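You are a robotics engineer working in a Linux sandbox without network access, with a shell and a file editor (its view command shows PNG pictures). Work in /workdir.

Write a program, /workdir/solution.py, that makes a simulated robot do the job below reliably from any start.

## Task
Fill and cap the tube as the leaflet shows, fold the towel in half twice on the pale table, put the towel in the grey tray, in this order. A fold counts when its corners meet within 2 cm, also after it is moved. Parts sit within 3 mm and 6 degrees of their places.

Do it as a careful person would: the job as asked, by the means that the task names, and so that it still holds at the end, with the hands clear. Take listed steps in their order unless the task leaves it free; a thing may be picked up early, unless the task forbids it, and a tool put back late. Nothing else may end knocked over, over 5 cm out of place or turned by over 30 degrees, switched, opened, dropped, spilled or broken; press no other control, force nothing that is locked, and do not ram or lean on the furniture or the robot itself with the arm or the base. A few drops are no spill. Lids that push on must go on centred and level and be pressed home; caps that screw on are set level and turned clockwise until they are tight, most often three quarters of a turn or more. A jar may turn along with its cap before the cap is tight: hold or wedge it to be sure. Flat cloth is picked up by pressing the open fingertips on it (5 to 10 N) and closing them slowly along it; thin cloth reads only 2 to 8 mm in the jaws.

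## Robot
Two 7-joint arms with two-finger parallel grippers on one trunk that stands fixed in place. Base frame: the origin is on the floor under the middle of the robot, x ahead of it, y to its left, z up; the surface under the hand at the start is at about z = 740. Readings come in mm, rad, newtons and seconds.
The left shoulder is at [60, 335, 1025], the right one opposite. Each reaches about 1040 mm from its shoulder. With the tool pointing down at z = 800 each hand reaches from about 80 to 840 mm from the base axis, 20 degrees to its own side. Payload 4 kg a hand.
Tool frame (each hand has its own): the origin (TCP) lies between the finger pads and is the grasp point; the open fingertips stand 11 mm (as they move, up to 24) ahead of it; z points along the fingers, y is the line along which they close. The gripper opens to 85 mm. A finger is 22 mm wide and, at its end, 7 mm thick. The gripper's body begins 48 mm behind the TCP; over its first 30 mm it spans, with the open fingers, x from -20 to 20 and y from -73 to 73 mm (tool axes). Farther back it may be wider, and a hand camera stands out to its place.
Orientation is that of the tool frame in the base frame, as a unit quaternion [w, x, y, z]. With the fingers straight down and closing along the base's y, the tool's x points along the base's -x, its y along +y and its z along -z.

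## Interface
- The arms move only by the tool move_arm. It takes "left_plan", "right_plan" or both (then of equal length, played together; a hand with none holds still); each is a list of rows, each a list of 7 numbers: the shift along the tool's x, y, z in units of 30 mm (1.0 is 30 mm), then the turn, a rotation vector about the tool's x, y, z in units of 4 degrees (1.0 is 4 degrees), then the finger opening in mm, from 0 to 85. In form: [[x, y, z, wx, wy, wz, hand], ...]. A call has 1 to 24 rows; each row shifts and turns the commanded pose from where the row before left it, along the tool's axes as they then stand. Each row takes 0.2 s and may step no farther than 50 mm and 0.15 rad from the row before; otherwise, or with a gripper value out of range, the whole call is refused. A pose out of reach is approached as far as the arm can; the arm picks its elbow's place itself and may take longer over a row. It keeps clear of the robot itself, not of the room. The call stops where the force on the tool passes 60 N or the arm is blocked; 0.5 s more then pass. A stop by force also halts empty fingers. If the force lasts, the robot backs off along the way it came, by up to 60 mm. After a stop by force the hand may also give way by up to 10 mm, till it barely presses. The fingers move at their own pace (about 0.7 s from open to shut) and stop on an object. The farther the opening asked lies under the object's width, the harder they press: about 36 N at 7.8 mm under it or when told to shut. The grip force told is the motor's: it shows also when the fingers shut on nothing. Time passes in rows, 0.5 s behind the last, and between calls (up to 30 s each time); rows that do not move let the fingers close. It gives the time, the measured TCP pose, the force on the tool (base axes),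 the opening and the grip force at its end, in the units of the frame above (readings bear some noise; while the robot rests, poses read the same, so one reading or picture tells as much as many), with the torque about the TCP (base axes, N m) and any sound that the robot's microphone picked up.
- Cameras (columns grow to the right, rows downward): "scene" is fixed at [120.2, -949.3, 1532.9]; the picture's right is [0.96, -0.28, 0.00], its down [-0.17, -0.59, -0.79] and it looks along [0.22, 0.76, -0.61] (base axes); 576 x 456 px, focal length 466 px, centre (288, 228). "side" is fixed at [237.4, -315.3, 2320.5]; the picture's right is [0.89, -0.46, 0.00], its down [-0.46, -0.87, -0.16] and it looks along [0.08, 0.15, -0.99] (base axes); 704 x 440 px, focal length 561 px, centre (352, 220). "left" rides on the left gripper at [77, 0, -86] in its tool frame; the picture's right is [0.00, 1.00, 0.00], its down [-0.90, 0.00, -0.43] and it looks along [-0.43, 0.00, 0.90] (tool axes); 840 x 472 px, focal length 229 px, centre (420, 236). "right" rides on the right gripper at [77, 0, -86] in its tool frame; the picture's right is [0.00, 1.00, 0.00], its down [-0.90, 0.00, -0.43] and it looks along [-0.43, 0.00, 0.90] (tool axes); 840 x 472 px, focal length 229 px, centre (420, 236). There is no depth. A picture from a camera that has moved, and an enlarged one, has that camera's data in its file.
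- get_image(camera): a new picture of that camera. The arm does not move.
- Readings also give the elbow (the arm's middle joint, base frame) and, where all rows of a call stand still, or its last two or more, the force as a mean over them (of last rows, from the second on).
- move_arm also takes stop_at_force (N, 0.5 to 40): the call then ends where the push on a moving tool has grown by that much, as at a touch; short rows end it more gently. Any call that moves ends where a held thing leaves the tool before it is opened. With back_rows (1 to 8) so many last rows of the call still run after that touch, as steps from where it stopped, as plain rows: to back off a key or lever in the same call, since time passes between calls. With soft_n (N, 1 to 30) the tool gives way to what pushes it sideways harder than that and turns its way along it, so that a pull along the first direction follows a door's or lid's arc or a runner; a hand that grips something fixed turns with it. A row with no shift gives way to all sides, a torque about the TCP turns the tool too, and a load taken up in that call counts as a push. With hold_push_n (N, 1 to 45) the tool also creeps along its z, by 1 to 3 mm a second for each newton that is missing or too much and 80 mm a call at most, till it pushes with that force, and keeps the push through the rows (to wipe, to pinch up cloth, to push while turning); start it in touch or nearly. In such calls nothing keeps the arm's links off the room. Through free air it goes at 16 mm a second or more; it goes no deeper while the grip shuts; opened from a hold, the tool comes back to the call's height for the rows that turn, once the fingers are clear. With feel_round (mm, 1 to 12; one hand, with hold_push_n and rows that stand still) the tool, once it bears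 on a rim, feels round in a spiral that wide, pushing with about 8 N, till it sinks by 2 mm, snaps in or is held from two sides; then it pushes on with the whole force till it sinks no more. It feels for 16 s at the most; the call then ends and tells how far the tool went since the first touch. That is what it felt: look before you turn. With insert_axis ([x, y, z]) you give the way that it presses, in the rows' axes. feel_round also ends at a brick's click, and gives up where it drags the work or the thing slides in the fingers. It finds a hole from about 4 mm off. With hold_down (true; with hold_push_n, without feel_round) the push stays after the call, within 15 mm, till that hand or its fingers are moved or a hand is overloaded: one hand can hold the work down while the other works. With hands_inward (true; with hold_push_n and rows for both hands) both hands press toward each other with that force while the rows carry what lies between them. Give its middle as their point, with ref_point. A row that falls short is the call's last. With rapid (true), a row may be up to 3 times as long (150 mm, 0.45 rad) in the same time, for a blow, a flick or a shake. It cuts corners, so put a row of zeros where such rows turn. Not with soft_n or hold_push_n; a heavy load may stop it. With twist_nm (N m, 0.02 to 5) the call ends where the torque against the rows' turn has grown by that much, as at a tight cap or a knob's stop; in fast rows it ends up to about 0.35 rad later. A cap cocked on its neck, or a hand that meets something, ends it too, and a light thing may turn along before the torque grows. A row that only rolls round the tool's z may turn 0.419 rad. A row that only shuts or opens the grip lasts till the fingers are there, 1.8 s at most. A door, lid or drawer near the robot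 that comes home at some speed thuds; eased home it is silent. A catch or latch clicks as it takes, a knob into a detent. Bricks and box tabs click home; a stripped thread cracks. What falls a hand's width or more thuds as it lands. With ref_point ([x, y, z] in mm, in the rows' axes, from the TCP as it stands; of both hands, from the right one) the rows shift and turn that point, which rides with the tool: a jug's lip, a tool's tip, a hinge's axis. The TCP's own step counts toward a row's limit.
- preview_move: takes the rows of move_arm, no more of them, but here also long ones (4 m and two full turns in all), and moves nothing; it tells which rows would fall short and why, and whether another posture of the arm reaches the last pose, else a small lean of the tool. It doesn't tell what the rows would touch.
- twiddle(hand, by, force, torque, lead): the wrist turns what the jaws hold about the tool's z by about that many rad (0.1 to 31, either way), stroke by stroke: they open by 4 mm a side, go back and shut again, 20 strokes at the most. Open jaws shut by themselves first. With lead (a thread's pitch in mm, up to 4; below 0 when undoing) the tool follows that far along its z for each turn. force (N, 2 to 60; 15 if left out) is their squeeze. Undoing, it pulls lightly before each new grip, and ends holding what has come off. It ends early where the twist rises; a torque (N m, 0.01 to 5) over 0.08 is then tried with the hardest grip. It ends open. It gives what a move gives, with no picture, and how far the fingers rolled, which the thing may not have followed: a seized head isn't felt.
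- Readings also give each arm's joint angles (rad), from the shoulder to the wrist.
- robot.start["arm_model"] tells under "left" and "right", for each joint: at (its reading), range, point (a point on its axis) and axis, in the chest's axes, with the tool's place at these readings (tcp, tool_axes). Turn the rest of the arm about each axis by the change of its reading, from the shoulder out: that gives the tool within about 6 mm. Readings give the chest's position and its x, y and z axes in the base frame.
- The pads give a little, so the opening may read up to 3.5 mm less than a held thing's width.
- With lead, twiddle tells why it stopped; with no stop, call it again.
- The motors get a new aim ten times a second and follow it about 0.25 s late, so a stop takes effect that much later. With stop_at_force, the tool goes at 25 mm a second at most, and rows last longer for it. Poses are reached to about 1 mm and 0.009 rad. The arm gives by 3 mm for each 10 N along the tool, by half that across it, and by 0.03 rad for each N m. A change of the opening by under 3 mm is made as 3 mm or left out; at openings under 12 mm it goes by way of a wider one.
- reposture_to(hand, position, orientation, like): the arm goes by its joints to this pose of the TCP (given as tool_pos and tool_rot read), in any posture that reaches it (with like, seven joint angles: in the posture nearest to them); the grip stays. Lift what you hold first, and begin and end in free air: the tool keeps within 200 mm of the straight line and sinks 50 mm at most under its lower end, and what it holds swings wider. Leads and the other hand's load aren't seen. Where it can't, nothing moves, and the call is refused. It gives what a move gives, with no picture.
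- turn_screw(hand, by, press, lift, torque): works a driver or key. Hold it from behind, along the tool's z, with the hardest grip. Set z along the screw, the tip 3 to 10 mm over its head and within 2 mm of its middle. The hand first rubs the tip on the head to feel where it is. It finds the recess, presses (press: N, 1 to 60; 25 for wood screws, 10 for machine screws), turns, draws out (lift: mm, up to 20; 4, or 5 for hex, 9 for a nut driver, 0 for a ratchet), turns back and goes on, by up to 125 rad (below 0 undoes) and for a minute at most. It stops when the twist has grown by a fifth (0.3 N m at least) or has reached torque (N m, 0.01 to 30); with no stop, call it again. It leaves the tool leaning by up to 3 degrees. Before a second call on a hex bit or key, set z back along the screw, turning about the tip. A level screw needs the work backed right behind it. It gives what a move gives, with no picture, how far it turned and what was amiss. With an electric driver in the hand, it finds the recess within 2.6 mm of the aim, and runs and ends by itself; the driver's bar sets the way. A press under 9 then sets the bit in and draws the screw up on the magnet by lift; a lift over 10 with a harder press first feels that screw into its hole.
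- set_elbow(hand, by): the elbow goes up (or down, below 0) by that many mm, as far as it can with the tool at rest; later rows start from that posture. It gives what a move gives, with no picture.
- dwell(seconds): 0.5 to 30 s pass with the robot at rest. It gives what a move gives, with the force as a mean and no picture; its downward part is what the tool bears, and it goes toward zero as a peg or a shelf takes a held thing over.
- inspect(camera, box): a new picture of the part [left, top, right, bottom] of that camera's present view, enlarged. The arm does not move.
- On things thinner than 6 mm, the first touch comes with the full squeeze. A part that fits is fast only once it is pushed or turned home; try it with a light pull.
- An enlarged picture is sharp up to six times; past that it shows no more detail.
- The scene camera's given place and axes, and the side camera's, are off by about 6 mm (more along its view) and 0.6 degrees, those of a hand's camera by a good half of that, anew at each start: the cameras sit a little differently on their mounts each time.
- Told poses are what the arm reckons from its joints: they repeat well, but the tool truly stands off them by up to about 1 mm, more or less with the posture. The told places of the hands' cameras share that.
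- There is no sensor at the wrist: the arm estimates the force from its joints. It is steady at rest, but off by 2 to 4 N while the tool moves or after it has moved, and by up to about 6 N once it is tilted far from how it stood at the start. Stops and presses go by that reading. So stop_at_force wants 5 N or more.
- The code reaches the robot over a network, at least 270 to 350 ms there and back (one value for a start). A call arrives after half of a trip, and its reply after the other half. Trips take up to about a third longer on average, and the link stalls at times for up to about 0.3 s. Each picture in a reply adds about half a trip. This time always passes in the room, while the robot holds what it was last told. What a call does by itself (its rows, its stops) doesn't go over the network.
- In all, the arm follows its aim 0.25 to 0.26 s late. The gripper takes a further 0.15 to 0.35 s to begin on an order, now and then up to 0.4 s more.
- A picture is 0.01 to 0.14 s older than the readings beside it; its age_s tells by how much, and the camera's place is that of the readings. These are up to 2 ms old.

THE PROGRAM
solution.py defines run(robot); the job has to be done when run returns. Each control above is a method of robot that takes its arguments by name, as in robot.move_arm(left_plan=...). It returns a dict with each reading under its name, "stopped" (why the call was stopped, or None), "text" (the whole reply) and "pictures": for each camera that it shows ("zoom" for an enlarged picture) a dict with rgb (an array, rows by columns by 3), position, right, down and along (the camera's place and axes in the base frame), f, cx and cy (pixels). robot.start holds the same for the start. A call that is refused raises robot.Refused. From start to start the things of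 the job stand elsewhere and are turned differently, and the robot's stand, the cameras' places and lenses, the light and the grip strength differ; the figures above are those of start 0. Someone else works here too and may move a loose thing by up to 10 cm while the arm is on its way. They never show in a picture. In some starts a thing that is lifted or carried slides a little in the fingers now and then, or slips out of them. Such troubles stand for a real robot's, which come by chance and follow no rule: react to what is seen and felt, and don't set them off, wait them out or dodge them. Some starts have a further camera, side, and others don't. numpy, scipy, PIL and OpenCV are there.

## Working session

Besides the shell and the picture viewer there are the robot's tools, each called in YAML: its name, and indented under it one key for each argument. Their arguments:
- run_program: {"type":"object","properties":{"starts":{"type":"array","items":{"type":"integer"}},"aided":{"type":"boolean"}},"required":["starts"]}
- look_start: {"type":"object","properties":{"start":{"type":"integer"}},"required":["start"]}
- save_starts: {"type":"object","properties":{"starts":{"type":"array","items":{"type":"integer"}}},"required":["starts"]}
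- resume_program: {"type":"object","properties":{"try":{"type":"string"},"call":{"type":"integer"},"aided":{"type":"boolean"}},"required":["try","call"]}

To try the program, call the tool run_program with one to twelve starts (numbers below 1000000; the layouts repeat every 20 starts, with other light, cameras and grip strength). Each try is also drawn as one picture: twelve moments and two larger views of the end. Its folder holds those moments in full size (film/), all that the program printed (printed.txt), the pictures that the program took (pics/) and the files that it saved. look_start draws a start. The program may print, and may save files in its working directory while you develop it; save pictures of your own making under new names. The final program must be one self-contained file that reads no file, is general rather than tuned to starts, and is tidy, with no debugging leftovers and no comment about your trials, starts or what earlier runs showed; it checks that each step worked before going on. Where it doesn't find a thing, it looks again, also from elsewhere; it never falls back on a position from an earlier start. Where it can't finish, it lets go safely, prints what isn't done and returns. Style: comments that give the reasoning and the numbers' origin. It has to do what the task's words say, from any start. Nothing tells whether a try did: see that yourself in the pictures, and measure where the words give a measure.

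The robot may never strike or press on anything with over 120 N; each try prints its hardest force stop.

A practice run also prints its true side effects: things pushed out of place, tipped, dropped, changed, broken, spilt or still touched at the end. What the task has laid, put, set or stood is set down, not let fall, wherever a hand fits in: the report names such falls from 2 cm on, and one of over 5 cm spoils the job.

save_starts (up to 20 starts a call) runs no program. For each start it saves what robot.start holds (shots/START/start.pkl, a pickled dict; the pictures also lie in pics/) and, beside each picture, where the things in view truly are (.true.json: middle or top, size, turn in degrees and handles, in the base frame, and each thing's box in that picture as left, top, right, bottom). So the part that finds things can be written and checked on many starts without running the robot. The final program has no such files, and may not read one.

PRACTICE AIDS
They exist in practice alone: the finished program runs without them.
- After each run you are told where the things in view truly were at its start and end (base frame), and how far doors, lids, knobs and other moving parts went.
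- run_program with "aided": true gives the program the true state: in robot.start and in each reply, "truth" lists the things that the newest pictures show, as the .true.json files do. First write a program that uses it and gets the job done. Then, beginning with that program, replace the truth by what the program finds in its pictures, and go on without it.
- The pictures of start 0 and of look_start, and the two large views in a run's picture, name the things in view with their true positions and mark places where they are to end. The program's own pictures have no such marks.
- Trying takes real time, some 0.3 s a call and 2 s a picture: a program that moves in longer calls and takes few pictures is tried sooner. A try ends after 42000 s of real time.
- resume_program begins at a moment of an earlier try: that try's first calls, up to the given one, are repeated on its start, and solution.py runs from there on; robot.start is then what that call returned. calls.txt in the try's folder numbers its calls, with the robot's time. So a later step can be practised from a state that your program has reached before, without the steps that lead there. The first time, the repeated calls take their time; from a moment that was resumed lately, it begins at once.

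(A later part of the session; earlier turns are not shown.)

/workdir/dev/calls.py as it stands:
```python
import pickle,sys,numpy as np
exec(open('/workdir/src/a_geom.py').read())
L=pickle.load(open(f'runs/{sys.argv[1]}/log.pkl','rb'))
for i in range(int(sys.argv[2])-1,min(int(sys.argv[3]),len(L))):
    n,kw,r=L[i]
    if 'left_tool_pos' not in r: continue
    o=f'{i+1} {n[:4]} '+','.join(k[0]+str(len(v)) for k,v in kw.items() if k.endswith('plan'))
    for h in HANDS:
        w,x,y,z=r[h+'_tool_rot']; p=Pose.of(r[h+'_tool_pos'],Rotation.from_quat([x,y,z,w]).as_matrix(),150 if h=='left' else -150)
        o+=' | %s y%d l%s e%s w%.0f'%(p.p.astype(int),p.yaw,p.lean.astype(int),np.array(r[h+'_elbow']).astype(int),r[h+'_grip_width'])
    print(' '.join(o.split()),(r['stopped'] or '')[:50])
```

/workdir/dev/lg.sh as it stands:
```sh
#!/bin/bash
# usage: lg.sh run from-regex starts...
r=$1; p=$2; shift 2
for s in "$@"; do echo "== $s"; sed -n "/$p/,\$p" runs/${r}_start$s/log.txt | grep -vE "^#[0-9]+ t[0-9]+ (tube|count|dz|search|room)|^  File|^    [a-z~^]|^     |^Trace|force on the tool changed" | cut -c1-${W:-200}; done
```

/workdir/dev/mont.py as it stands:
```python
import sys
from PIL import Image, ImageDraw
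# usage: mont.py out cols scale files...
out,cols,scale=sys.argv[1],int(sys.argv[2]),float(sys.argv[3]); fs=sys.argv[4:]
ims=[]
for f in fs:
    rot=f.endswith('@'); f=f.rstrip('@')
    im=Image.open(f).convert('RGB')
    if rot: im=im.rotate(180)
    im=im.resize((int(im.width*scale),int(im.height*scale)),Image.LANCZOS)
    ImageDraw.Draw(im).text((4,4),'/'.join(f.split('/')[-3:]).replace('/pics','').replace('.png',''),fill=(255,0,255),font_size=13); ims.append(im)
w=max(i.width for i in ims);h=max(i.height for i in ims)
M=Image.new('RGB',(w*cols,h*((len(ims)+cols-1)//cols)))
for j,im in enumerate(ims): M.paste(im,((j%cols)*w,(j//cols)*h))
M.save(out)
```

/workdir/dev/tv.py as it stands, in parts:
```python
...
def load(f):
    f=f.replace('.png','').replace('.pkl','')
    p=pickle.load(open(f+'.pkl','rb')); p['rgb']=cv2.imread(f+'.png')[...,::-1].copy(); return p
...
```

```bash
cd /workdir && W=220 dev/lg.sh 019 'lane' 0 1 2 3 7 14
```

```text
== 0
#21 t43 lane 555 75.9 [ 647. -110.] [1. 0.]
   #24 right hand out of reach, approached as far as the arm can: row 1
#27 t53 tip <442,-260 a56 r130/104>
#29 t64 @pinched right | 247,-118,0 323,-68,0 306,-38,31 434,-253,26 | r 424,-244,-3 w3.6
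#37 t82 tip <410,-38 a93 r103/95 C>
#39 t90 @pinched left | 333,-210,0 400,-99,12 432,-260,64 388,-367,282 | l 410,-63,1 w10.8
#42 t97 @diagonal 390.0 | 523,59,157 537,56,328 670,-245,153 544,-317,357
#47 t107 @flaps -80 <518,-253 a90 r389/270 C> <417,59 a100 r151/63 C> | 421,59,3 267,61,9 520,-252,0 302,-316,70
#57 t137 @pinched left right | 424,60,4 270,61,5 504,-252,0 281,-346,0 | l 430,-71,0 w4.8 r 500,-243,0 w4.0
#60 t145 @long 186.6 | 363,10,87 475,-15,229 416,-211,417 410,-218,173
#68 t168 @sheet <324,-223 a89 r298/206 C> <593,-208 a92 r189/278 C> | 297,47,0 396,-15,0 594,-207,0 322,-223,0
   #70 left hand out of reach, approached as far as the arm can: row 11 (row 11: the arm would meet the other arm; short by 43.0 mm and 0.017 rad)
#70 t176 @SHORT None | 297,47,0 396,-15,0 594,-207,0 322,-223,0 | l 346,-165,277 w44.8 r 577,-197,93 w44.8
#70 t176 @AMISS a pose was out of reach | 297,47,0 396,-15,0 594,-207,0 322,-223,0
== 1
#41 t77 lane 551.4 45.7 [ 645. -110.] [1.  0.3]
#46 t85 tip <450,-312 a71 r64/93>
#48 t100 @pinched right | 273,-147,1 350,-103,1 354,-79,21 452,-310,10 | r 436,-290,-3 w6.4
#56 t119 tip <397,-90 a112 r96/101>
#58 t126 @pinched left | 312,-245,0 394,-149,3 323,-281,69 386,-408,261 | l 397,-118,2 w6.9
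#61 t134 @diagonal 387.7 | 524,41,177 546,67,271 507,-123,256 541,-356,335
#66 t144 @flaps -80 <432,-100 a126 r182/265> | 363,43,1 330,99,0 274,-120,21 290,-356,50
#74 t170 tip <499,-141 a68 r153/89>
#76 t180 @pinched left | 386,-148,0 381,-182,1 457,-312,63 356,-387,260 | l 481,-158,-3 w7.6
#79 t188 @diagonal 387.7 | 492,62,279 486,39,274 555,-181,170 541,-358,335
#84 t199 @flaps -170 <495,-229 a102 r160/105 C> | 214,37,0 267,25,0 451,-177,6 290,-360,49
#93 t225 tip <330,-67 a76 r103/187 C>
#95 t232 @pinched left | 478,-267,4 331,-86,-1 354,-332,63 376,-357,260 | l 331,-94,-3 w4.8
#98 t240 @diagonal 387.7 | 680,-15,201 541,66,330 629,-296,146 541,-306,333
#103 t251 @flaps -260 <475,-302 a91 r158/222 C> <490,-18 a89 r289/191 C> | 492,-16,3 250,85,10 478,-299,0 290,-304,47
#104 t255 @AMISS no flap came to lie open | 492,-16,3 250,85,10 478,-299,0 290,-304,47
== 2
#21 t45 lane 550.0 35.6 [ 643. -110.] [ 1.  -0.3]
#26 t54 tip <510,-269 a53 r95/107>
#28 t65 @pinched right | 302,-143,0 372,-91,1 358,-54,26 501,-263,26 | r 490,-256,-3 w4.4
#36 t85 tip <382,-77 a100 r145/25>
#38 t97 @pinched left | 391,-251,0 384,-78,12 401,-283,60 383,-406,281 | l 378,-104,1 w6.8
#41 t106 @diagonal 349.9 | 544,3,107 545,71,338 660,-269,145 540,-318,358
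#46 t117 @flaps -80 <523,-271 a90 r387/187 C> <442,1 a133 r150/8> | 446,-1,2 304,104,31 522,-273,0 299,-315,69
#56 t146 @pinched left right | 446,-1,2 309,110,20 505,-270,0 276,-344,0 | l 437,-88,0 w4.4 r 501,-263,0 w4.0
#59 t154 @long 186.0 | 352,-71,87 494,34,233 412,-248,416 413,-253,172
   #64 left hand out of reach, approached as far as the arm can: row 5 (row 5: joint 6 at its end (1 is at the shoulder); short by 13.0 mm and 0.0 rad)
#64 t168 @SHORT None | 255,-67,0 422,43,8 581,-241,0 331,-248,0 | l 536,-51,260 w39.6 r 540,-242,89 w39.6
#64 t168 @AMISS a pose was out of reach | 255,-67,0 422,43,8 581,-241,0 331,-248,0
== 3
#21 t43 lane 555 1.4 [ 738. -110.] [ 1.  -0.1]
#26 t52 tip <536,-234 a51 r100/120>
#28 t67 @pinched right | 365,-63,0 446,-25,1 437,15,27 527,-218,28 | r 524,-213,-2 w3.8
#36 t85 tip <413,-182 a107 r8/94>
#38 t92 @pinched left | 298,-215,0 432,-174,0 399,-373,37 385,-433,284 | l 420,-209,4 w0.0
   #39 stopped in row 2 (left hand): the held thing left the tool; the commanded pose is now the measured one
#41 t95 tip <434,-178 a97 r8/104>
#43 t97 tip <434,-178 a98 r8/102>
#45 t103 @pinched left | 331,-189,0 471,-173,0 400,-365,38 385,-433,284 | l 440,-204,4 w0.0
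#48 t106 tip None
#48 t106 @AMISS a tip of the towel could not be taken | 325,-196,0 471,-172,0 402,-370,38 385,-433,284
== 7
#23 t49 lane 555 90.7 [ 704. -110.] [ 1. -0.]
#28 t58 tip <626,-213 a73 r63/96 C>
#30 t65 @pinched right | 382,-133,0 436,-62,0 434,-35,16 620,-212,9 | r 605,-202,-3 w4.4
#38 t86 tip <428,-48 a90 r74/83 C>
#40 t95 @pinched left | 399,-188,0 410,-64,1 303,-221,75 388,-357,265 | l 409,-66,-1 w4.4
#43 t103 @diagonal 370.9 | 515,63,118 544,101,329 466,-90,240 543,-291,341
#48 t114 @flaps -80 <432,68 a110 r86/8> | 436,69,2 274,168,0 281,-81,18 296,-291,53
#56 t139 tip <456,-49 a79 r8/119>
#58 t146 @pinched left | 338,-123,0 378,-101,0 490,-275,62 365,-342,265 | l 439,-69,-3 w7.6
#61 t153 @diagonal 370.9 | 514,104,260 536,77,281 627,-195,130 544,-289,340
#66 t164 @flaps -170 <499,-199 a89 r465/198 C> | 249,108,1 301,77,6 500,-199,0 296,-289,56
#76 t191 @pinched left right | 249,108,1 302,77,6 487,-204,0 264,-287,0 | l 386,-29,0 w4.4 r 479,-192,0 w4.4
#79 t199 @long 186.2 | 375,81,83 403,-22,225 416,-202,417 418,-209,175
#87 t222 @sheet <334,-209 a91 r232/417 C> <585,-191 a69 r168/8> | 299,101,0 408,-16,2 589,-192,0 331,-212,0
#87 t222 @AMISS the short hem did not come to lie open | 299,101,0 408,-16,2 589,-192,0 331,-212,0
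== 14
#38 t67 lane 507.9 60.5 [ 592. -110.] [1.  0.2]
#43 t76 tip <598,-256 a68 r75/105>
#45 t83 @pinched right | 391,-133,0 465,-79,0 458,-61,41 591,-239,3 | r 572,-233,2 w7.3
#53 t102 tip <396,-47 a78 r128/8>
#55 t109 @pinched left | 326,-217,2 381,-89,0 397,-273,70 337,-387,252 | l 387,-71,-3 w2.0
#58 t117 @diagonal 383.5 | 495,35,160 497,50,331 588,-244,147 493,-331,328
#63 t128 @flaps -80 <433,-254 a89 r162/127 C> | 327,32,0 247,64,13 434,-254,1 239,-332,43
#71 t151 tip <463,-127 a90 r78/249 C>
#73 t162 @pinched left | 294,-151,0 415,-213,0 408,-363,55 321,-368,253 | l 446,-146,-3 w5.9
#76 t170 @diagonal 383.5 | 482,59,215 512,39,285 585,-258,141 494,-331,326
#81 t180 @flaps -170 <437,-272 a90 r457/160 C> | 267,67,0 250,53,5 438,-272,0 238,-332,45
#91 t208 @pinched left right | 267,67,0 250,53,5 425,-276,0 234,-337,45 | l 350,-90,1 w4.4 r 418,-264,0 w4.0
#94 t215 @long 187.5 | 324,9,82 431,-24,227 369,-231,417 368,-236,175
   #102 right hand out of reach, approached as far as the arm can: row 1
#103 t238 @sheet <295,-241 a89 r152/331 C> <526,-230 a88 r181/70 C> | 256,29,2 370,-13,1 527,-228,0 296,-239,1
#103 t238 @AMISS the short hem did not come to lie open | 256,29,2 370,-13,1 527,-228,0 296,-239,1
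```

```bash
cd /workdir && for s in 0 2 7 14; do ls runs/019_start$s/*_right.png | tail -1; done; python dev/mont.py /tmp/m.png 2 1.0 runs/019_start0/068_right.png $(ls runs/019_start7/*_right.png | tail -1) $(ls runs/019_start14/*_right.png | tail -1) runs/019_start2/film/$(ls runs/019_start2/film | tail -1); ls runs/019_start2/film
```

```text
runs/019_start0/068_right.png
runs/019_start2/051_right.png
runs/019_start7/087_right.png
runs/019_start14/103_right.png
00_0s.png
01_20s.png
02_35s.png
03_48s.png
04_65s.png
05_77s.png
06_97s.png
07_111s.png
08_125s.png
09_142s.png
10_161s.png
11_171s.png
```

View /tmp/m.png

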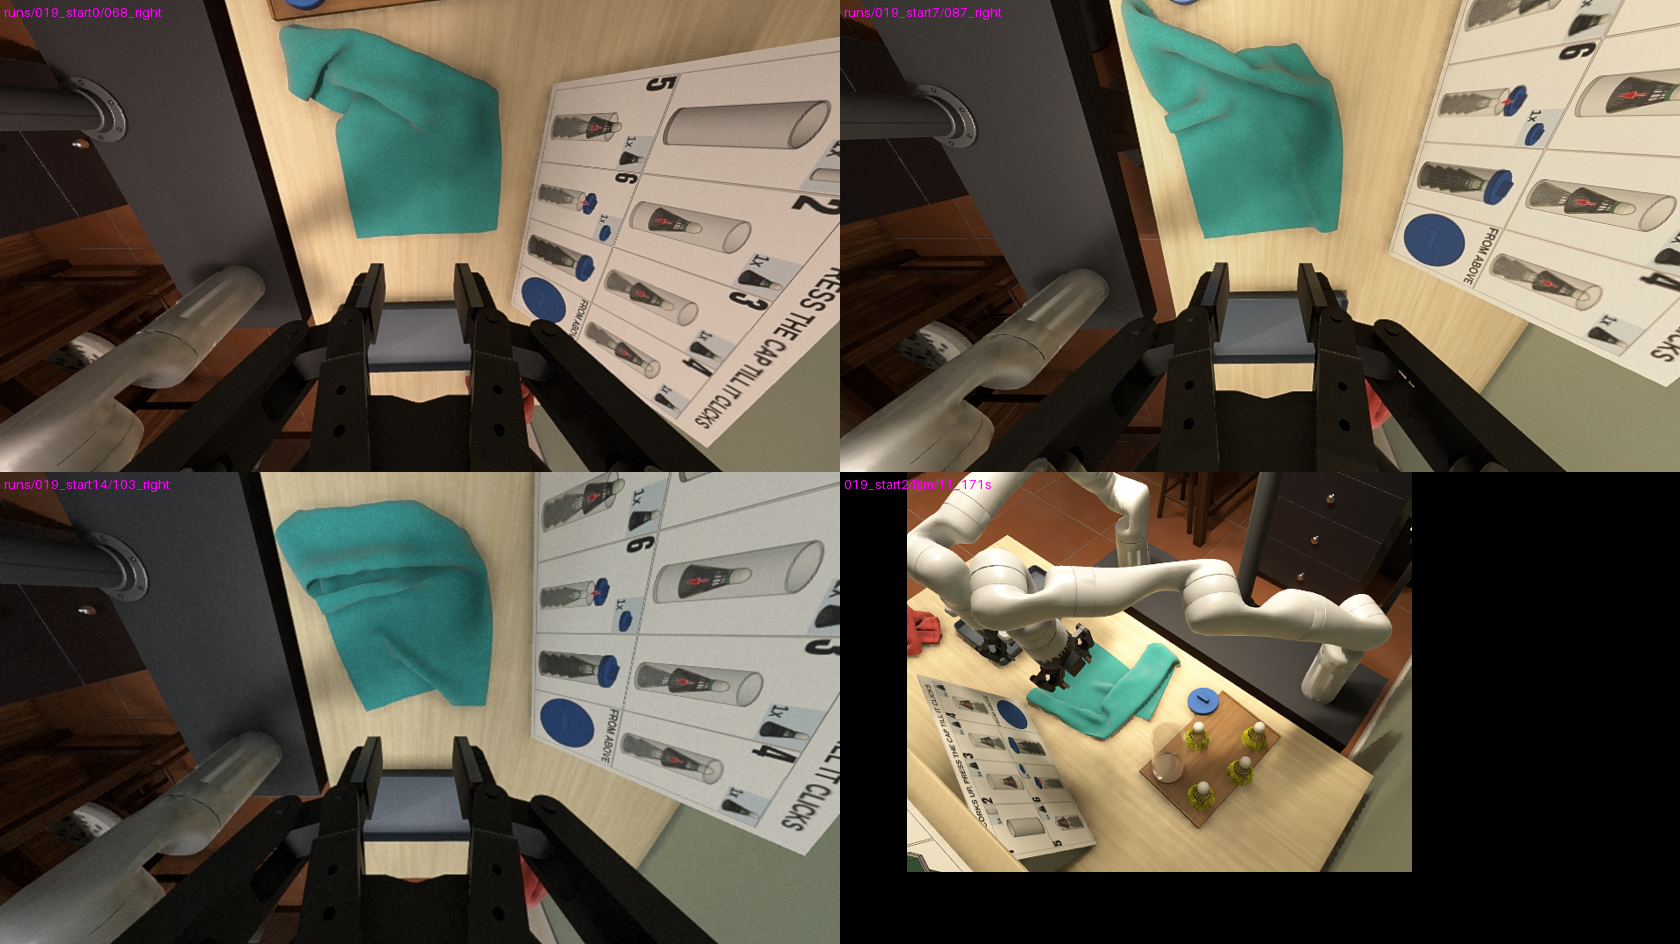

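```bash
cd /workdir && python dev/calls.py 019_start2 52 66; python dev/calls.py 019_start0 53 71; cat src/d_arms.py; cat dev/kin.py
```

```text
52 move r24 | [ 399 259 1069] y119 l[0 0] e[ 100 337 1444] w50 | [ 501 -263 967] y-249 l[0 0] e[ 223 -320 1412] w45 
53 move r3 | [ 399 259 1069] y119 l[0 0] e[ 100 337 1444] w50 | [ 501 -263 859] y-249 l[0 0] e[ 277 -311 1384] w45 
54 move l13 | [437 -88 861] y110 l[ 1 -2] e[ 303 168 1327] w45 | [ 501 -263 860] y-249 l[0 0] e[ 277 -311 1385] w45 
55 move l5,r5 | [436 -86 764] y110 l[ 0 -3] e[ 333 142 1283] w45 | [ 502 -263 765] y-249 l[0 0] e[ 337 -299 1340] w45 
56 move l4,r4 | [436 -88 767] y110 l[ 0 -3] e[ 332 141 1285] w4 | [ 500 -262 766] y-249 l[0 0] e[ 335 -301 1341] w4 
57 move l2,r2 | [436 -87 800] y110 l[ 0 -3] e[ 322 152 1302] w4 | [ 501 -263 800] y-249 l[0 0] e[ 314 -303 1359] w4 
58 move l12,r12 | [ 409 -54 1184] y90 l[ 0 -2] e[ 248 203 1380] w4 | [ 410 -239 1183] y-269 l[0 0] e[ 108 -319 1443] w4 
59 dwel | [ 409 -54 1184] y90 l[ 0 -2] e[ 248 203 1380] w4 | [ 410 -239 1183] y-269 l[0 0] e[ 108 -319 1443] w4 
60 move l24,r24 | [529 -53 789] y89 l[-10 -2] e[ 400 181 1220] w3 | [ 529 -240 788] y-270 l[-10 0] e[ 362 -278 1312] w4 
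61 move l1,r1 | [538 -52 776] y89 l[-15 -2] e[ 418 176 1183] w3 | [ 539 -240 776] y-270 l[-15 0] e[ 387 -277 1284] w4 
62 move l1,r1 | [538 -52 776] y89 l[-15 -2] e[ 418 176 1183] w40 | [ 538 -241 776] y-270 l[-15 0] e[ 387 -277 1284] w40 
63 move l4,r4 | [537 -52 856] y89 l[-15 -2] e[ 401 180 1218] w40 | [ 539 -241 856] y-270 l[-14 0] e[ 355 -280 1321] w40 
64 move l18 | [ 536 -51 1026] y89 l[-15 -2] e[ 374 140 1229] w40 | [ 539 -241 856] y-270 l[-15 0] e[ 356 -281 1319] w40 
65 move l1,r1 | [ 536 -51 1026] y89 l[-15 -2] e[ 374 140 1229] w60 | [ 539 -241 856] y-270 l[-15 0] e[ 356 -281 1319] w61 
66 move l3,r3 | [ 536 -51 1026] y89 l[-15 -2] e[ 374 140 1229] w60 | [ 540 -241 949] y-270 l[-14 0] e[ 326 -289 1349] w61 
53 move r24 | [ 399 259 1069] y120 l[0 0] e[ 100 329 1443] w50 | [ 502 -241 969] y-248 l[0 0] e[ 220 -289 1411] w45 
54 move r3 | [ 399 259 1069] y120 l[0 0] e[ 100 329 1443] w50 | [ 503 -242 860] y-248 l[0 0] e[ 273 -275 1383] w46 
55 move l13 | [430 -69 859] y112 l[ 1 -2] e[ 274 159 1344] w45 | [ 502 -242 860] y-248 l[0 0] e[ 273 -275 1383] w45 
56 move l5,r5 | [430 -69 766] y113 l[ 1 -3] e[ 305 129 1302] w45 | [ 500 -242 766] y-248 l[0 0] e[ 331 -264 1340] w45 
57 move l4,r4 | [430 -70 767] y113 l[ 1 -2] e[ 304 127 1302] w5 | [ 499 -242 767] y-248 l[0 0] e[ 330 -262 1340] w4 
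58 move l2,r2 | [429 -68 798] y113 l[ 1 -2] e[ 293 139 1319] w5 | [ 500 -242 798] y-248 l[0 0] e[ 310 -264 1356] w4 
59 move l12,r12 | [ 415 -12 1183] y89 l[ 0 -2] e[ 223 230 1399] w5 | [ 414 -200 1184] y-270 l[0 0] e[ 122 -299 1440] w4 
60 dwel | [ 415 -12 1184] y89 l[ 0 -2] e[ 224 231 1399] w5 | [ 415 -200 1184] y-270 l[0 0] e[ 122 -299 1440] w4 
61 move l24,r24 | [537 -12 789] y89 l[-10 -2] e[ 392 192 1243] w5 | [ 539 -202 789] y-270 l[-9 0] e[ 357 -230 1304] w4 
62 move l1,r1 | [546 -12 777] y89 l[-15 -2] e[ 411 187 1206] w5 | [ 548 -202 779] y-270 l[-14 0] e[ 383 -230 1275] w4 
63 move l1,r1 | [546 -12 777] y89 l[-14 -2] e[ 410 187 1208] w40 | [ 548 -202 777] y-270 l[-14 0] e[ 384 -229 1274] w40 
64 move l4,r4 | [546 -13 857] y90 l[-15 -2] e[ 394 193 1241] w40 | [ 547 -202 857] y-270 l[-14 0] e[ 353 -236 1311] w40 
65 move l18 | [ 399 260 1069] y179 l[0 0] e[ 99 329 1444] w40 | [ 547 -202 857] y-270 l[-14 0] e[ 355 -237 1309] w40 
66 move r24 | [ 399 260 1069] y179 l[0 0] e[ 99 329 1444] w40 | [ 461 -119 1043] y-118 l[-2 0] e[ 226 -303 1410] w40 
67 move r4 | [ 399 260 1069] y179 l[0 0] e[ 99 329 1444] w40 | [ 445 -103 1059] y-90 l[0 0] e[ 213 -309 1417] w40 
69 move r17 | [ 399 260 1069] y179 l[0 0] e[ 99 329 1444] w40 | [ 576 -196 860] y-174 l[0 0] e[ 331 -290 1343] w45 
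70 move l16 | [ 346 -164 1043] y185 l[0 0] e[ 218 119 1353] w45 | [ 576 -196 860] y-174 l[0 0] e[ 331 -290 1343] w45 
71 move l1,r1 | [ 346 -164 1042] y185 l[0 0] e[ 217 120 1354] w60 | [ 576 -196 860] y-174 l[0 0] e[ 331 -290 1343] w60 

# ---------------------------------------------------------------- arms

SHOULDER = {"left": np.array([60.0, 335, 1025]), "right": np.array([60.0, -335, 1025])}
WRIST, UPPER_ARM, FOREARM = 309.0, 421.0, 314.0  # from the arm model


# The hand in its own axes, as boxes: half-open fingers, linkage, body and wrist, the camera and
# the block opposite to it.
HAND_BOXES = np.array([[(-11, -36, -20), (11, 36, 20)], [(-20, -73, -85), (20, 73, -20)], [(-42, -42, -200), (42, 42, -85)],
                       [(-45, -45, -340), (45, 45, -200)], [(60, -22, -125), (112, 22, -82)], [(-56, -18, -115), (-28, 18, -82)]])
HAND_SHAPE = np.vstack([np.stack(np.meshgrid(*np.linspace(*box, 5).T), -1).reshape(-1, 3) for box in HAND_BOXES])


def gap_between(a, b):
    """Between the hands at two poses."""
    def from_boxes(points):
        outside = np.maximum(HAND_BOXES[:, :1] - points, points - HAND_BOXES[:, 1:])
        return np.linalg.norm(np.maximum(outside, 0), axis=-1).min()

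    return min(from_boxes(a.to_tool(b.to_base(HAND_SHAPE))), from_boxes(b.to_tool(a.to_base(HAND_SHAPE))))


def strain(hand, pose):
    """0 for a pose that the arm takes with ease. It grows as the elbow nears its fold stop (at
    241 mm from shoulder to wrist) or its full stretch, and as the upper arm nears the vertical,
    where the shoulder's joints wind up."""
    wrist = pose.p - WRIST * pose.axes[:, 2] - SHOULDER[hand]
    span = length(wrist)
    lift = np.arccos(np.clip((UPPER_ARM ** 2 + span ** 2 - FOREARM ** 2) / (2 * UPPER_ARM * span), -1, 1))
    upper_arm = np.degrees(np.arcsin(wrist[2] / span) + lift)
    return max(0, 275 - span) / 10 + max(0, span - 690) / 10 + max(0, upper_arm - 85) / 10


class Arms:
    """The robot, moved by poses instead of rows."""

    def __init__(self, robot):
        self.robot, self.now = robot, robot.start
        self.yaw = {hand: 0.0 for hand in HANDS}
        self.opening = {hand: 85.0 for hand in HANDS}
        self.mount = {hand: np.zeros(6) for hand in HANDS}

    def pose(self, hand):
        w, x, y, z = self.now[hand + "_tool_rot"]
        pose = Pose.of(self.now[hand + "_tool_pos"], Rotation.from_quat([x, y, z, w]).as_matrix(), self.yaw[hand])
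        self.yaw[hand] = pose.yaw
        return pose

    def width(self, hand):
        return self.now[hand + "_grip_width"]

    def look(self, camera):
        return View(self.robot.get_image(camera=camera)["pictures"][camera], self.mount.get(camera, np.zeros(6)))

    def enlarge(self, hand, view, points, margin):
        """A closer look at the part of a hand's present view that holds these points."""
        around = np.array(points)[:, None] + margin * np.vstack([view.axes.T[:2], -view.axes.T[:2]])
        pixels = view.pixels(around.reshape(-1, 3))
        size = np.array(view.rgb.shape[1::-1])
        box = [*np.clip(pixels.min(axis=0), 0, size - 40), *np.clip(pixels.max(axis=0), 40, size)]
        return View(self.robot.inspect(camera=hand, box=[int(v) for v in box])["pictures"]["zoom"], self.mount[hand])

    def play(self, rows, **options):
        """Runs rows for one or both hands; True if none was stopped."""
        count = len(next(iter(rows.values())))
        for first in range(0, count, 24):
            plans = {hand + "_plan": plan[first:first + 24] for hand, plan in rows.items()}
            self.now = self.robot.move_arm(**plans, **options)
            for hand in rows:
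                self.pose(hand)
            if self.now["stopped"] or "out of reach" in self.now["text"]:
                return False
        return True

    def move(self, ways, step=45.0, **options):
        """Takes each hand in ways through its pose or list of poses, in step with the other,
        at `step` mm a row at most. True if they got there. Nothing moves if they would meet."""
        ways = {hand: way if isinstance(way, list) else [way] for hand, way in ways.items()}
        last = {hand: self.pose(hand) for hand in HANDS}
        least_gap = min(12, gap_between(*last.values()) - 2)
        rows = {hand: [] for hand in ways}
        for leg in range(max(map(len, ways.values()))):
            legs = {hand: (last[hand], way[min(leg, len(way) - 1)]) for hand, way in ways.items()}
            # A row may turn by 8.6 degrees.
            count = int(max(max(length(b.p - a.p) / step, np.hypot(b.yaw - a.yaw, length(b.lean - a.lean)) / 7.5)
                            for a, b in legs.values())) + 1
            for i in range(1, count + 1):
                for hand, (start, end) in legs.items():
                    a, b = last[hand], start.mix(end, i / count)
                    twist = Rotation.from_matrix(a.axes.T @ b.axes).as_rotvec(degrees=True)
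                    rows[hand].append([float(v) for v in (*a.to_tool(b.p) / 30, *twist / 4, self.opening[hand])])
                    last[hand] = b
                if gap_between(*last.values()) < least_gap:
                    note('GAP', last['left'].p, last['left'].yaw, last['right'].p, last['right'].yaw)
                    return False
        done = self.play(rows, **options)
        if done:
            self.yaw.update({hand: last[hand].yaw for hand in ways})
        return done

    def go(self, hand, way, step=45.0):
        """A move through free air, which has to succeed."""
        if not self.move({hand: way}, step):
            if "left the tool" in (self.now["stopped"] or ""):
                raise Dropped()
            raise Failed(f"the {hand} hand was stopped on its way")

    def raise_elbow(self, hand):
        """Moves leave the elbow swung out a little more each time, in the end as far as the
        wall. Right above the line from shoulder to wrist it is out of everything's way."""
        pose = self.pose(hand)
        sideways = unit(np.cross(pose.p - WRIST * pose.axes[:, 2] - SHOULDER[hand], UP))
        if abs((self.now[hand + "_elbow"] - SHOULDER[hand]) @ sideways) > 70:
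            self.now = self.robot.set_elbow(hand=hand, by=200)

    def settle(self, hand, pose):
        """Goes to a pose, then takes out the millimetre or two that a long move leaves."""
        for _ in range(3):
            self.go(hand, pose, 30)
            if length(self.pose(hand).p - pose.p) < 0.6:
                break

    def fingers(self, hands, openings, **options):
        for hand in hands:
            self.opening[hand] = openings[-1]
        return self.play({hand: [[0.0] * 6 + [float(o)] for o in openings] for hand in hands}, **options)

import numpy as np,pickle
from scipy.spatial.transform import Rotation as Rot
AM=pickle.load(open('/workdir/shots/0/start.pkl','rb'))['arm_model']
def fk(h,q):
    m=AM[h]; R=np.eye(3); t=np.zeros(3); pts=[]
    for i in range(7):
        p=np.array(m['point'][i]); a=np.array(m['axis'][i]); a=a/np.linalg.norm(a)
        pts.append(R@p+t)
        Q=Rot.from_rotvec(a*(q[i]-m['at'][i])).as_matrix()
        t=R@(p-Q@p)+t; R=R@Q
    pts.append(R@np.array(m['tcp'])+t)
    return np.array(pts)+[0,0,1025],R@np.array(m['tool_axes']).T
def swivel(h,q):
    P,_=fk(h,q); s,e,w=P[1],P[3],P[5]; a=(w-s)/np.linalg.norm(w-s)
    up=np.array([0,0,1.])-a[2]*a; up/=np.linalg.norm(up); side=np.cross(up,a)
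    return np.degrees(np.arctan2((e-s)@side,(e-s)@up))
if __name__=='__main__':
    import sys
    L=pickle.load(open(sys.argv[1]+'/log.pkl','rb'))
    for i,(n,kw,r) in enumerate(L,1):
        if n=='move_arm':
            print(i,*[(h[0],np.round(r[h+'_tool_pos']).astype(int).tolist(),np.round(r[h+'_joint angles'],1).tolist(),round(swivel(h,r[h+'_joint angles']))) for h in('left','right') if h+'_plan' in kw])
```

```bash
cd /workdir && cat src/a_geom.py src/f_cloth.py
```

```text
"""Fills and caps the shuttle tube, folds the towel twice and lays it in the tray.

Lengths are in mm and angles in degrees, in the base frame unless said otherwise.
"""
from functools import cached_property

import cv2
import numpy as np
from scipy import ndimage
from scipy.optimize import least_squares
from scipy.spatial.transform import Rotation

HANDS = ("left", "right")
UP = np.array([0.0, 0.0, 1.0])
DOWN = np.diag([-1.0, 1.0, -1.0])  # tool axes with the fingers down, closing along y
TABLE = 740.0


class Failed(Exception):
    """A step that could not be done, even when tried again."""


class Dropped(Exception):
    """What a hand carried has left it."""


# ---------------------------------------------------------------- geometry

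def length(v):
    return float(np.linalg.norm(v))


def unit(v):
    return np.asarray(v, float) / max(length(v), 1e-9)


def heading(v):
    return float(np.degrees(np.arctan2(v[1], v[0])))


def toward(angle):
    return np.array([np.cos(np.radians(angle)), np.sin(np.radians(angle))])


def at(xy, z):
    return np.array([xy[0], xy[1], z], float)


def turn(vector):
    """The matrix of a rotation vector given in degrees."""
    return Rotation.from_rotvec(np.radians(vector)).as_matrix()


def angle_between(a, b):
    return float(np.degrees(np.arccos(np.clip(unit(a) @ unit(b), -1, 1))))


def swing(a, b):
    """The least rotation that takes direction a to direction b."""
    return turn(unit(np.cross(a, b)) * angle_between(a, b))


class Pose:
    """A tool pose. yaw turns the down-pointing hand about the vertical and is not wrapped,
    as the wrist has end stops. lean is level, and tells where the fingers point and how far."""

    def __init__(self, p, yaw, lean=(0, 0)):
        self.p, self.yaw, self.lean = np.array(p, float), float(yaw), np.array(lean, float)

    @classmethod
    def of(cls, p, axes, near_yaw):
        lean = unit(axes[:2, 2]) * angle_between(axes[:, 2], -UP)
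        yaw = heading(-(swing(axes[:, 2], -UP) @ axes)[:, 0])
        return cls(p, yaw + 360 * round((near_yaw - yaw) / 360), lean)

    @cached_property
    def axes(self):
        return turn([self.lean[1], -self.lean[0], 0]) @ turn([0, 0, self.yaw]) @ DOWN

    def but(self, p=None, z=None, by=(0, 0, 0), yaw=None, lean=None):
        q = self.p.copy()
        if p is not None:
            q[:len(p)] = p
        if z is not None:
            q[2] = z
        q[:len(by)] += by
        return Pose(q, self.yaw if yaw is None else yaw, self.lean if lean is None else lean)

    def mix(self, other, t):
        return Pose(self.p + t * (other.p - self.p), self.yaw + t * (other.yaw - self.yaw),
                    self.lean + t * (other.lean - self.lean))

    def to_base(self, points):
        return self.p + np.asarray(points) @ self.axes.T

    def to_tool(self, points):
        return (np.asarray(points) - self.p) @ self.axes


def finger_reach(opening):
    """How far the fingertips stand ahead of the TCP. They swing on 57 mm links, from the
    stated 11 mm when open to 24 mm when shut."""
    return 24 - 57 * (0.9956 - np.sqrt(1 - (opening / 114 - 0.094) ** 2))


# ---------------------------------------------------------------- the towel in pictures

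WORK_LOW, WORK_HIGH = np.array([100, -760]), np.array([800, 330])  # where the towel is looked for
CLOTH = TABLE + 3  # the middle of one layer


def left_of(v):
    return np.array([-v[1], v[0]])


class Outline:
    """The towel's outline on the level z, anticlockwise, a point to each millimetre."""

    def __init__(self, view, z=CLOTH):
        # Seen at a glancing angle the cloth greys. Against wood (-0.4) it still shows then.
        plan = view.plan(view.teal, z, WORK_LOW, WORK_HIGH, 0)
        by_wood = (ndimage.maximum_filter(plan, 21) > 0.4) & (ndimage.minimum_filter(plan, 21) < -0.2)
        teal = plan > np.where(by_wood, 0.15, 0.3)
        teal = cv2.morphologyEx(np.uint8(teal), cv2.MORPH_CLOSE, np.ones((5, 5)))
        contours = cv2.findContours(teal, cv2.RETR_EXTERNAL, cv2.CHAIN_APPROX_NONE)[0]
        points = max(contours, key=cv2.contourArea, default=np.zeros((3, 1, 2)))[:, 0, ::-1] + WORK_LOW
        self.area = cv2.contourArea(np.float32(points), True)
        if self.area < 0:
            points, self.area = points[::-1], -self.area
        points = ndimage.gaussian_filter1d(np.float64(points), 1.5, axis=0, mode="wrap")
        points = np.vstack([points, points[:1]])
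        run = np.r_[0, np.cumsum(np.linalg.norm(np.diff(points, axis=0), axis=1))]
        self.points = np.column_stack([np.interp(np.arange(run[-1] + 0.01), run, c) for c in points.T])

    def angles(self, reach):
        """The inner angle at each point, between the points `reach` mm before and behind it."""
        a, b = (np.roll(self.points, shift, 0) - self.points for shift in (-reach, reach))
        return np.degrees(np.arctan2(a[:, 0] * b[:, 1] - a[:, 1] * b[:, 0], (a * b).sum(1))) % 360

    @cached_property
    def tips(self):
        sharp = (self.angles(15) + self.angles(40)) / 2
        found = np.flatnonzero((sharp == ndimage.minimum_filter1d(sharp, 41, mode="wrap")) & (sharp < 135))
        return [Tip(np.roll(self.points, -i, 0)) for i in found]

    @cached_property
    def corners(self):
        """Of a towel that lies square: far left, near left, near right and far right."""
        axes = Box(self.points).axes
        axes = axes if abs(axes[0, 0]) > abs(axes[0, 1]) else np.array([axes[1] * np.sign(axes[1, 0]), axes[0] * np.sign(axes[0, 1])])
        return np.array([self.points[np.argmax(self.points @ (np.array(way) @ axes))] for way in ((1, 1), (-1, 1), (-1, -1), (1, -1))])

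    def tip_near(self, spot, within=np.inf):
        near = [tip for tip in self.tips if length(tip.p - spot[:2]) < within]
        return min(near, key=lambda tip: length(tip.p - spot[:2]), default=None)


class Tip:
    """A point of the outline that juts out. edges are the ways in which the outline leaves it,
    the second one anticlockwise of the first, and runs tell how far it follows each of them."""

    def __init__(self, points):
        self.sides = points[:len(points) // 2], points[:len(points) // 2:-1]
        self.p, self.edges, self.runs, feet = points[0], [], [], []
        for side in self.sides:
            near = side[8:60] if len(side) > 20 else side
            edge = np.linalg.svd(near - near.mean(axis=0))[2][0]
            self.edges.append(edge * np.sign(edge @ (near[-1] - self.p)))
            feet.append(near.mean(axis=0))
            astray = abs((side - feet[-1]) @ left_of(edge)) > 3 + 0.06 * np.arange(len(side))
            self.runs.append(int(np.argmax(np.r_[astray[8:], True])) + 8)
        self.angle = (heading(self.edges[1]) - heading(self.edges[0])) % 360
        self.inward = toward(heading(self.edges[0]) + self.angle / 2)
        # A corner that lies single and flat is square, and blur only rounds it a little.
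        self.clean = 72 < self.angle < 112 and min(self.runs) > 55
        if self.clean:
            crossing = feet[0] + self.edges[0] * np.linalg.solve(np.transpose(self.edges), feet[1] - feet[0])[0]
            self.clean = length(crossing - self.p) < 9
            self.p = crossing if self.clean else self.p


TRAY_HALF, TRAY_RIM = np.array([160.0, 105.0]), TABLE + 30


def find_tray(view):
    """The dark grey rectangle of the tray's rim, or None. The robot's stand is grey too and
    may adjoin it in the picture, so a rectangle of the right size is placed first."""
    red, green, blue = np.moveaxis(view.plan(view.logs, TRAY_RIM, WORK_LOW, WORK_HIGH), -1, 0)
    teal = view.plan(view.teal, TRAY_RIM, WORK_LOW, WORK_HIGH) > 0.3
    wood = np.nanpercentile((blue - red)[160:600, 80:800], 25)  # over the table alone
    grey = np.float32((blue - red > wood + 0.25) & (blue - red < wood + 1.0) & (green > 3.2) & ~teal)
    cells = np.mgrid[-180:181:4, -180:181:4].transpose(1, 2, 0)
    best = 0, None, None
    for angle in range(-45, 46, 3):
        out = (abs(cells @ np.transpose([toward(angle), toward(angle + 90)])) - TRAY_HALF).max(axis=-1)
        inside, around = (-30 < out) & (out < 0), (0 < out) & (out < 16)
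        score = cv2.filter2D(grey[::4, ::4], -1, np.float32(inside / inside.sum() - around / around.sum()),
                             borderType=cv2.BORDER_CONSTANT)
        best = max(best, (score.max(), 4 * np.array(np.unravel_index(score.argmax(), score.shape)), angle), key=lambda b: b[0])
    if best[0] < 0.6:
        return None
    cells = np.argwhere(ndimage.binary_opening(grey, iterations=2))
    out = (abs((cells - best[1]) @ np.transpose([toward(best[2]), toward(best[2] + 90)])) - TRAY_HALF).max(axis=-1)
    return Box(cells[out < 9] + WORK_LOW)


def rising_line(view, channel, near, far, faint):
    """The straight line across the towel's place, between two values of x, beyond which a channel
    is higher than before it. Returns a point on it and its normal, or None if there is none."""
    low, high = np.array([near - 120, -260]), np.array([far + 120, 40])
    towel = ndimage.binary_dilation(view.plan(view.teal, TABLE, low, high) > 0.2, iterations=6)
    plan = np.where(towel, np.nan, view.plan(channel, TABLE, low, high))
    x, y = np.mgrid[near - 30:far + 30, low[1]:high[1]:3]
    best = 0.55, None
    for slope in np.arange(-0.5, 0.51, 0.02):
        rows = plan[np.int32(x + slope * (y + 110)) - low[0], y - low[1]]
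        before, beyond = (np.mean([np.roll(rows, side * d, 0) for d in (2, 4, 6, 9)], axis=0) for side in (1, -1))
        step = (beyond - before)[30:-30] / faint
        # The cap lets a whole faint line beat a bold stretch; the rest finds the line's middle.
        score = np.nansum(np.clip(step, -1, 1) + np.clip(step, 0, 4) / 20, axis=1) / np.maximum(np.isfinite(step).sum(axis=1), 50)
        if score.max() > best[0]:
            best = score.max(), (np.array([near + score.argmax(), -110.0]), unit([1, -slope]))
    return best[1]
```

```bash
cd /workdir && python - <<'E'
import pickle,glob,numpy as np
for d in sorted(glob.glob('runs/01[5-9]_start*')):
    try: L=pickle.load(open(d+'/log.pkl','rb'))
    except: continue
    S=[];Lg=[]
    for n,kw,r in L:
        for t in r.get('truth',[]):
            if t['name']=='towel':
                c=np.array(t['own_corners']); e=np.linalg.norm(c-np.roll(c,-1,0),axis=1)
                S+= [e[0],e[2]]; Lg+=[e[1],e[3]]
    print(d,np.round(sorted(set(np.round(S)))[-4:]),np.round(sorted(set(np.round(Lg)))[-4:]))
print(t)
E
```

```text
runs/015_start0 [266. 268. 272. 273.] [418. 422. 424. 441.]
runs/015_start14 [239. 246. 260. 272.] [418. 429. 430. 439.]
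runs/015_start17 [ 88. 248.] [ 26. 246.]
runs/015_start2 [259. 261. 262. 263.] [428. 429. 431. 436.]
runs/015_start4 [259. 260. 261. 264.] [429. 430. 435. 448.]
runs/015_start7 [ 89. 255.] [ 31. 250.]
runs/015_start8 [ 87. 253.] [ 33. 244.]
runs/016_start0 [257. 258. 259. 263.] [439. 443. 445. 449.]
runs/016_start14 [225. 226. 247. 260.] [422. 423. 429. 431.]
runs/016_start2 [261. 265. 266. 267.] [429. 435. 446. 450.]
runs/016_start4 [252. 253. 257. 259.] [420. 438. 444. 453.]
runs/016_start7 [241. 242. 255. 256.] [415. 445. 451. 453.]
runs/016_start8 [245. 250. 253. 254.] [339. 398. 419. 433.]
runs/017_start0 [276. 277. 278. 280.] [436. 439. 441. 442.]
runs/017_start12 [253. 260. 262. 264.] [410. 412. 416. 417.]
runs/017_start2 [255. 256. 258. 261.] [442. 443. 446. 447.]
runs/017_start4 [252. 253. 256. 261.] [449. 450. 451. 452.]
runs/017_start7 [228. 232. 255. 256.] [428. 432. 434. 435.]
runs/017_start8 [253. 257. 258. 266.] [436. 437. 438. 440.]
runs/018_start0 [256. 257. 259. 275.] [434. 439. 443. 445.]
runs/018_start1 [243. 244. 252. 253.] [419. 421. 422. 433.]
runs/018_start14 [226. 228. 246. 260.] [346. 355. 369. 370.]
runs/018_start17 [239. 240. 248. 250.] [446. 450. 458. 462.]
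runs/018_start18 [257. 259. 265. 266.] [436. 438. 440. 441.]
runs/018_start2 [259. 260. 261. 262.] [435. 444. 445. 452.]
runs/018_start3 [262. 272. 279. 280.] [457. 459. 460. 462.]
runs/018_start6 [260. 261. 266. 267.] [419. 425. 431. 432.]
runs/018_start7 [256. 266. 270. 273.] [448. 451. 471. 480.]
runs/018_start8 [249. 253. 265. 267.] [427. 428. 433. 438.]
runs/019_start0 [259. 272. 275. 276.] [426. 427. 430. 435.]
runs/019_start1 [249. 251. 253. 262.] [430. 431. 442. 447.]
runs/019_start14 [231. 242. 247. 260.] [407. 408. 411. 413.]
runs/019_start2 [254. 255. 261. 276.] [424. 428. 436. 437.]
runs/019_start3 [254. 255. 256. 261.] [375. 378. 424. 425.]
runs/019_start7 [255. 257. 259. 268.] [404. 407. 408. 419.]
{'name': 'tube leaflet', 'centre': [798.0, -35.0, 873.0], 'size': [420.0, 193.0, 265.0], 'yaw': -91.0, 'tilt': 0, 'foot_top_z': [740.0, 1005.0]}
```

```bash
cd /workdir && sed -n '/^class Box/,$p' src/c_parts.py; cat dev/calls.py; grep -h mount runs/019_start*/log.txt; python - <<'E'
import pickle
L=pickle.load(open('runs/019_start0/log.pkl','rb'))
seen={}
for n,kw,r in L:
    for t in r.get('truth',[]): seen[t['name']]=t
for k,v in seen.items(): print(v)
E
```

```text
class Box:
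    """A rectangle on the table, its first side the long one."""

    def __init__(self, points):
        centre, size, angle = cv2.minAreaRect(np.float32(points))
        along = toward(angle if size[0] > size[1] else angle + 90)
        along = along if along[0] > 0 else -along
        self.centre, self.half = np.array(centre), np.array([max(size), min(size)]) / 2
        self.axes = np.array([along, [-along[1], along[0]]])

    @property
    def corners(self):
        return self.centre + self.half * [[1, 1], [1, -1], [-1, -1], [-1, 1]] @ self.axes

    def distance(self, points):
        """From the outline; below 0 inside."""
        out = abs((np.asarray(points)[..., :2] - self.centre) @ self.axes.T) - self.half
        return np.linalg.norm(np.maximum(out, 0), axis=-1) + np.minimum(out.max(axis=-1), 0)


def patches(mask, low):
    """The cells of each connected patch of a map, the largest patch first."""
    labels, count = ndimage.label(mask)
    sizes = np.bincount(labels.ravel())[1:]
    return [np.argwhere(labels == i + 1) + low for i in np.argsort(-sizes)[:6]]


def find_board(view):
    """Wood that is browner than the pale table, in a patch of about 310 by 190 mm, or None."""
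    red, green, blue = np.moveaxis(view.plan(view.logs, BOARD, PARTS_LOW, PARTS_HIGH), -1, 0)
    warmth = red - green - np.nanmedian(red - green)
    brown = (warmth > 0.09) & (warmth < 0.45) & (green - blue > 0.15)
    brown = ndimage.binary_closing(ndimage.binary_opening(brown, iterations=2), iterations=3)
    boxes = (Box(cells) for cells in patches(brown, PARTS_LOW))
    return next((box for box in boxes if abs(box.half - [155, 95]).max() < 15), None)

import pickle,sys,numpy as np
exec(open('/workdir/src/a_geom.py').read())
L=pickle.load(open(f'runs/{sys.argv[1]}/log.pkl','rb'))
for i in range(int(sys.argv[2])-1,min(int(sys.argv[3]),len(L))):
    n,kw,r=L[i]
    if 'left_tool_pos' not in r: continue
    o=f'{i+1} {n[:4]} '+','.join(k[0]+str(len(v)) for k,v in kw.items() if k.endswith('plan'))
    for h in HANDS:
        w,x,y,z=r[h+'_tool_rot']; p=Pose.of(r[h+'_tool_pos'],Rotation.from_quat([x,y,z,w]).as_matrix(),150 if h=='left' else -150)
        o+=' | %s y%d l%s e%s w%.0f'%(p.p.astype(int),p.yaw,p.lean.astype(int),np.array(r[h+'_elbow']).astype(int),r[h+'_grip_width'])
    print(' '.join(o.split()),(r['stopped'] or '')[:50])
#8 t12 mount [-0.2 -1.5  0.1 -0.1  0.3  0.2]
#19 t39 mount [ 0.5  0.   0.  -0.   0.1  0. ] [ 419.5 -487.5] [157.3 102.7] 1.7
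#8 t13 mount [ 1.  -0.3 -2.5  0.4  0.   0. ]
#38 t70 mount [ 5.1 -0.5 -0.4 -0.1  0.1  0. ] [ 384.5 -503. ] [155.5 101. ] -0.0
#8 t12 mount [-0.3  0.8  2.1 -0.1  0.2  0.1]
#36 t63 mount [ 1.5 -0.9 -0.3  0.   0.1  0. ] [ 387. -486.] [158. 103.] 0.0
#8 t13 mount [-1.6  1.3  2.1  0.1 -0.3 -0.4]
#19 t40 mount [-2.1  0.7  0.5 -0.1 -0.   0. ] [ 398.7 -481.4] [158.  103.1] 1.5
#8 t13 mount [ 1.8 -0.9  0.7 -0.1 -0.1  0. ]
#19 t39 mount [-2.6 -0.6  0.3  0.1 -0.  -0.2] [ 429.5 -509.5] [157.1 102.2] -1.8
#9 t16 mount [-0.5 -2.9 -1.4  0.2  0.   0. ]
#21 t45 mount [-2.   0.1  0.5  0.1 -0.2 -0.1] [ 474.3 -445.4] [156.3 102.3] 1.1
{'name': 'clear tube', 'centre': [503.0, 201.0, 837.0], 'size': [75.0, 75.0, 179.0], 'yaw': -99.0, 'tilt': 0, 'foot_top_z': [748.0, 927.0]}
{'name': 'practice shuttle', 'centre': [403.0, 163.0, 790.0], 'size': [63.0, 60.0, 85.0], 'yaw': 95.0, 'tilt': 0, 'foot_top_z': [748.0, 833.0]}
{'name': 'pull cap', 'centre': [299.0, 153.0, 761.0], 'size': [82.0, 82.0, 27.0], 'yaw': 95.0, 'tilt': 0, 'foot_top_z': [748.0, 775.0]}
{'name': 'towel', 'centre': [416.0, -35.0, 750.0], 'corners': [[271.0, 98.0, 743.0], [322.0, -223.0, 743.0], [594.0, -207.0, 743.0], [561.0, 18.0, 751.0]], 'top_z': 784.0, 'own_corners': [[297.0, 47.0, 743.0], [396.0, -15.0, 743.0], [594.0, -207.0, 743.0], [322.0, -223.0, 743.0]], 'lies_open': 0.63}
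{'name': 'pale table', 'top': [615.0, -125.0, 740.0], 'size': [1330.0, 830.0], 'yaw': -90.0}
{'name': 'grey tray', 'centre': [419.0, -487.0, 755.0], 'size': [210.0, 320.0, 30.0], 'yaw': -89.0, 'tilt': 0, 'foot_top_z': [740.0, 770.0]}
{'name': 'shuttle board', 'centre': [398.0, 213.0, 746.0], 'size': [190.0, 310.0, 12.0], 'yaw': -85.0, 'tilt': 0, 'foot_top_z': [740.0, 752.0]}
{'name': 'red t-shirt', 'centre': [667.0, -694.0, 772.0], 'corners': [[568.0, -650.0, 742.0], [738.0, -793.0, 743.0], [768.0, -745.0, 744.0], [620.0, -576.0, 748.0]], 'top_z': 851.0, 'own_corners': [[746.0, -689.0, 741.0], [674.0, -698.0, 741.0], [618.0, -596.0, 741.0], [722.0, -771.0, 741.0]], 'lies_open': 0.21, 'neck': [584.0, -672.0, 745.0]}
{'name': 'tube leaflet', 'centre': [743.0, -179.0, 873.0], 'size': [420.0, 193.0, 265.0], 'yaw': -89.0, 'tilt': 0, 'foot_top_z': [740.0, 1005.0]}
```

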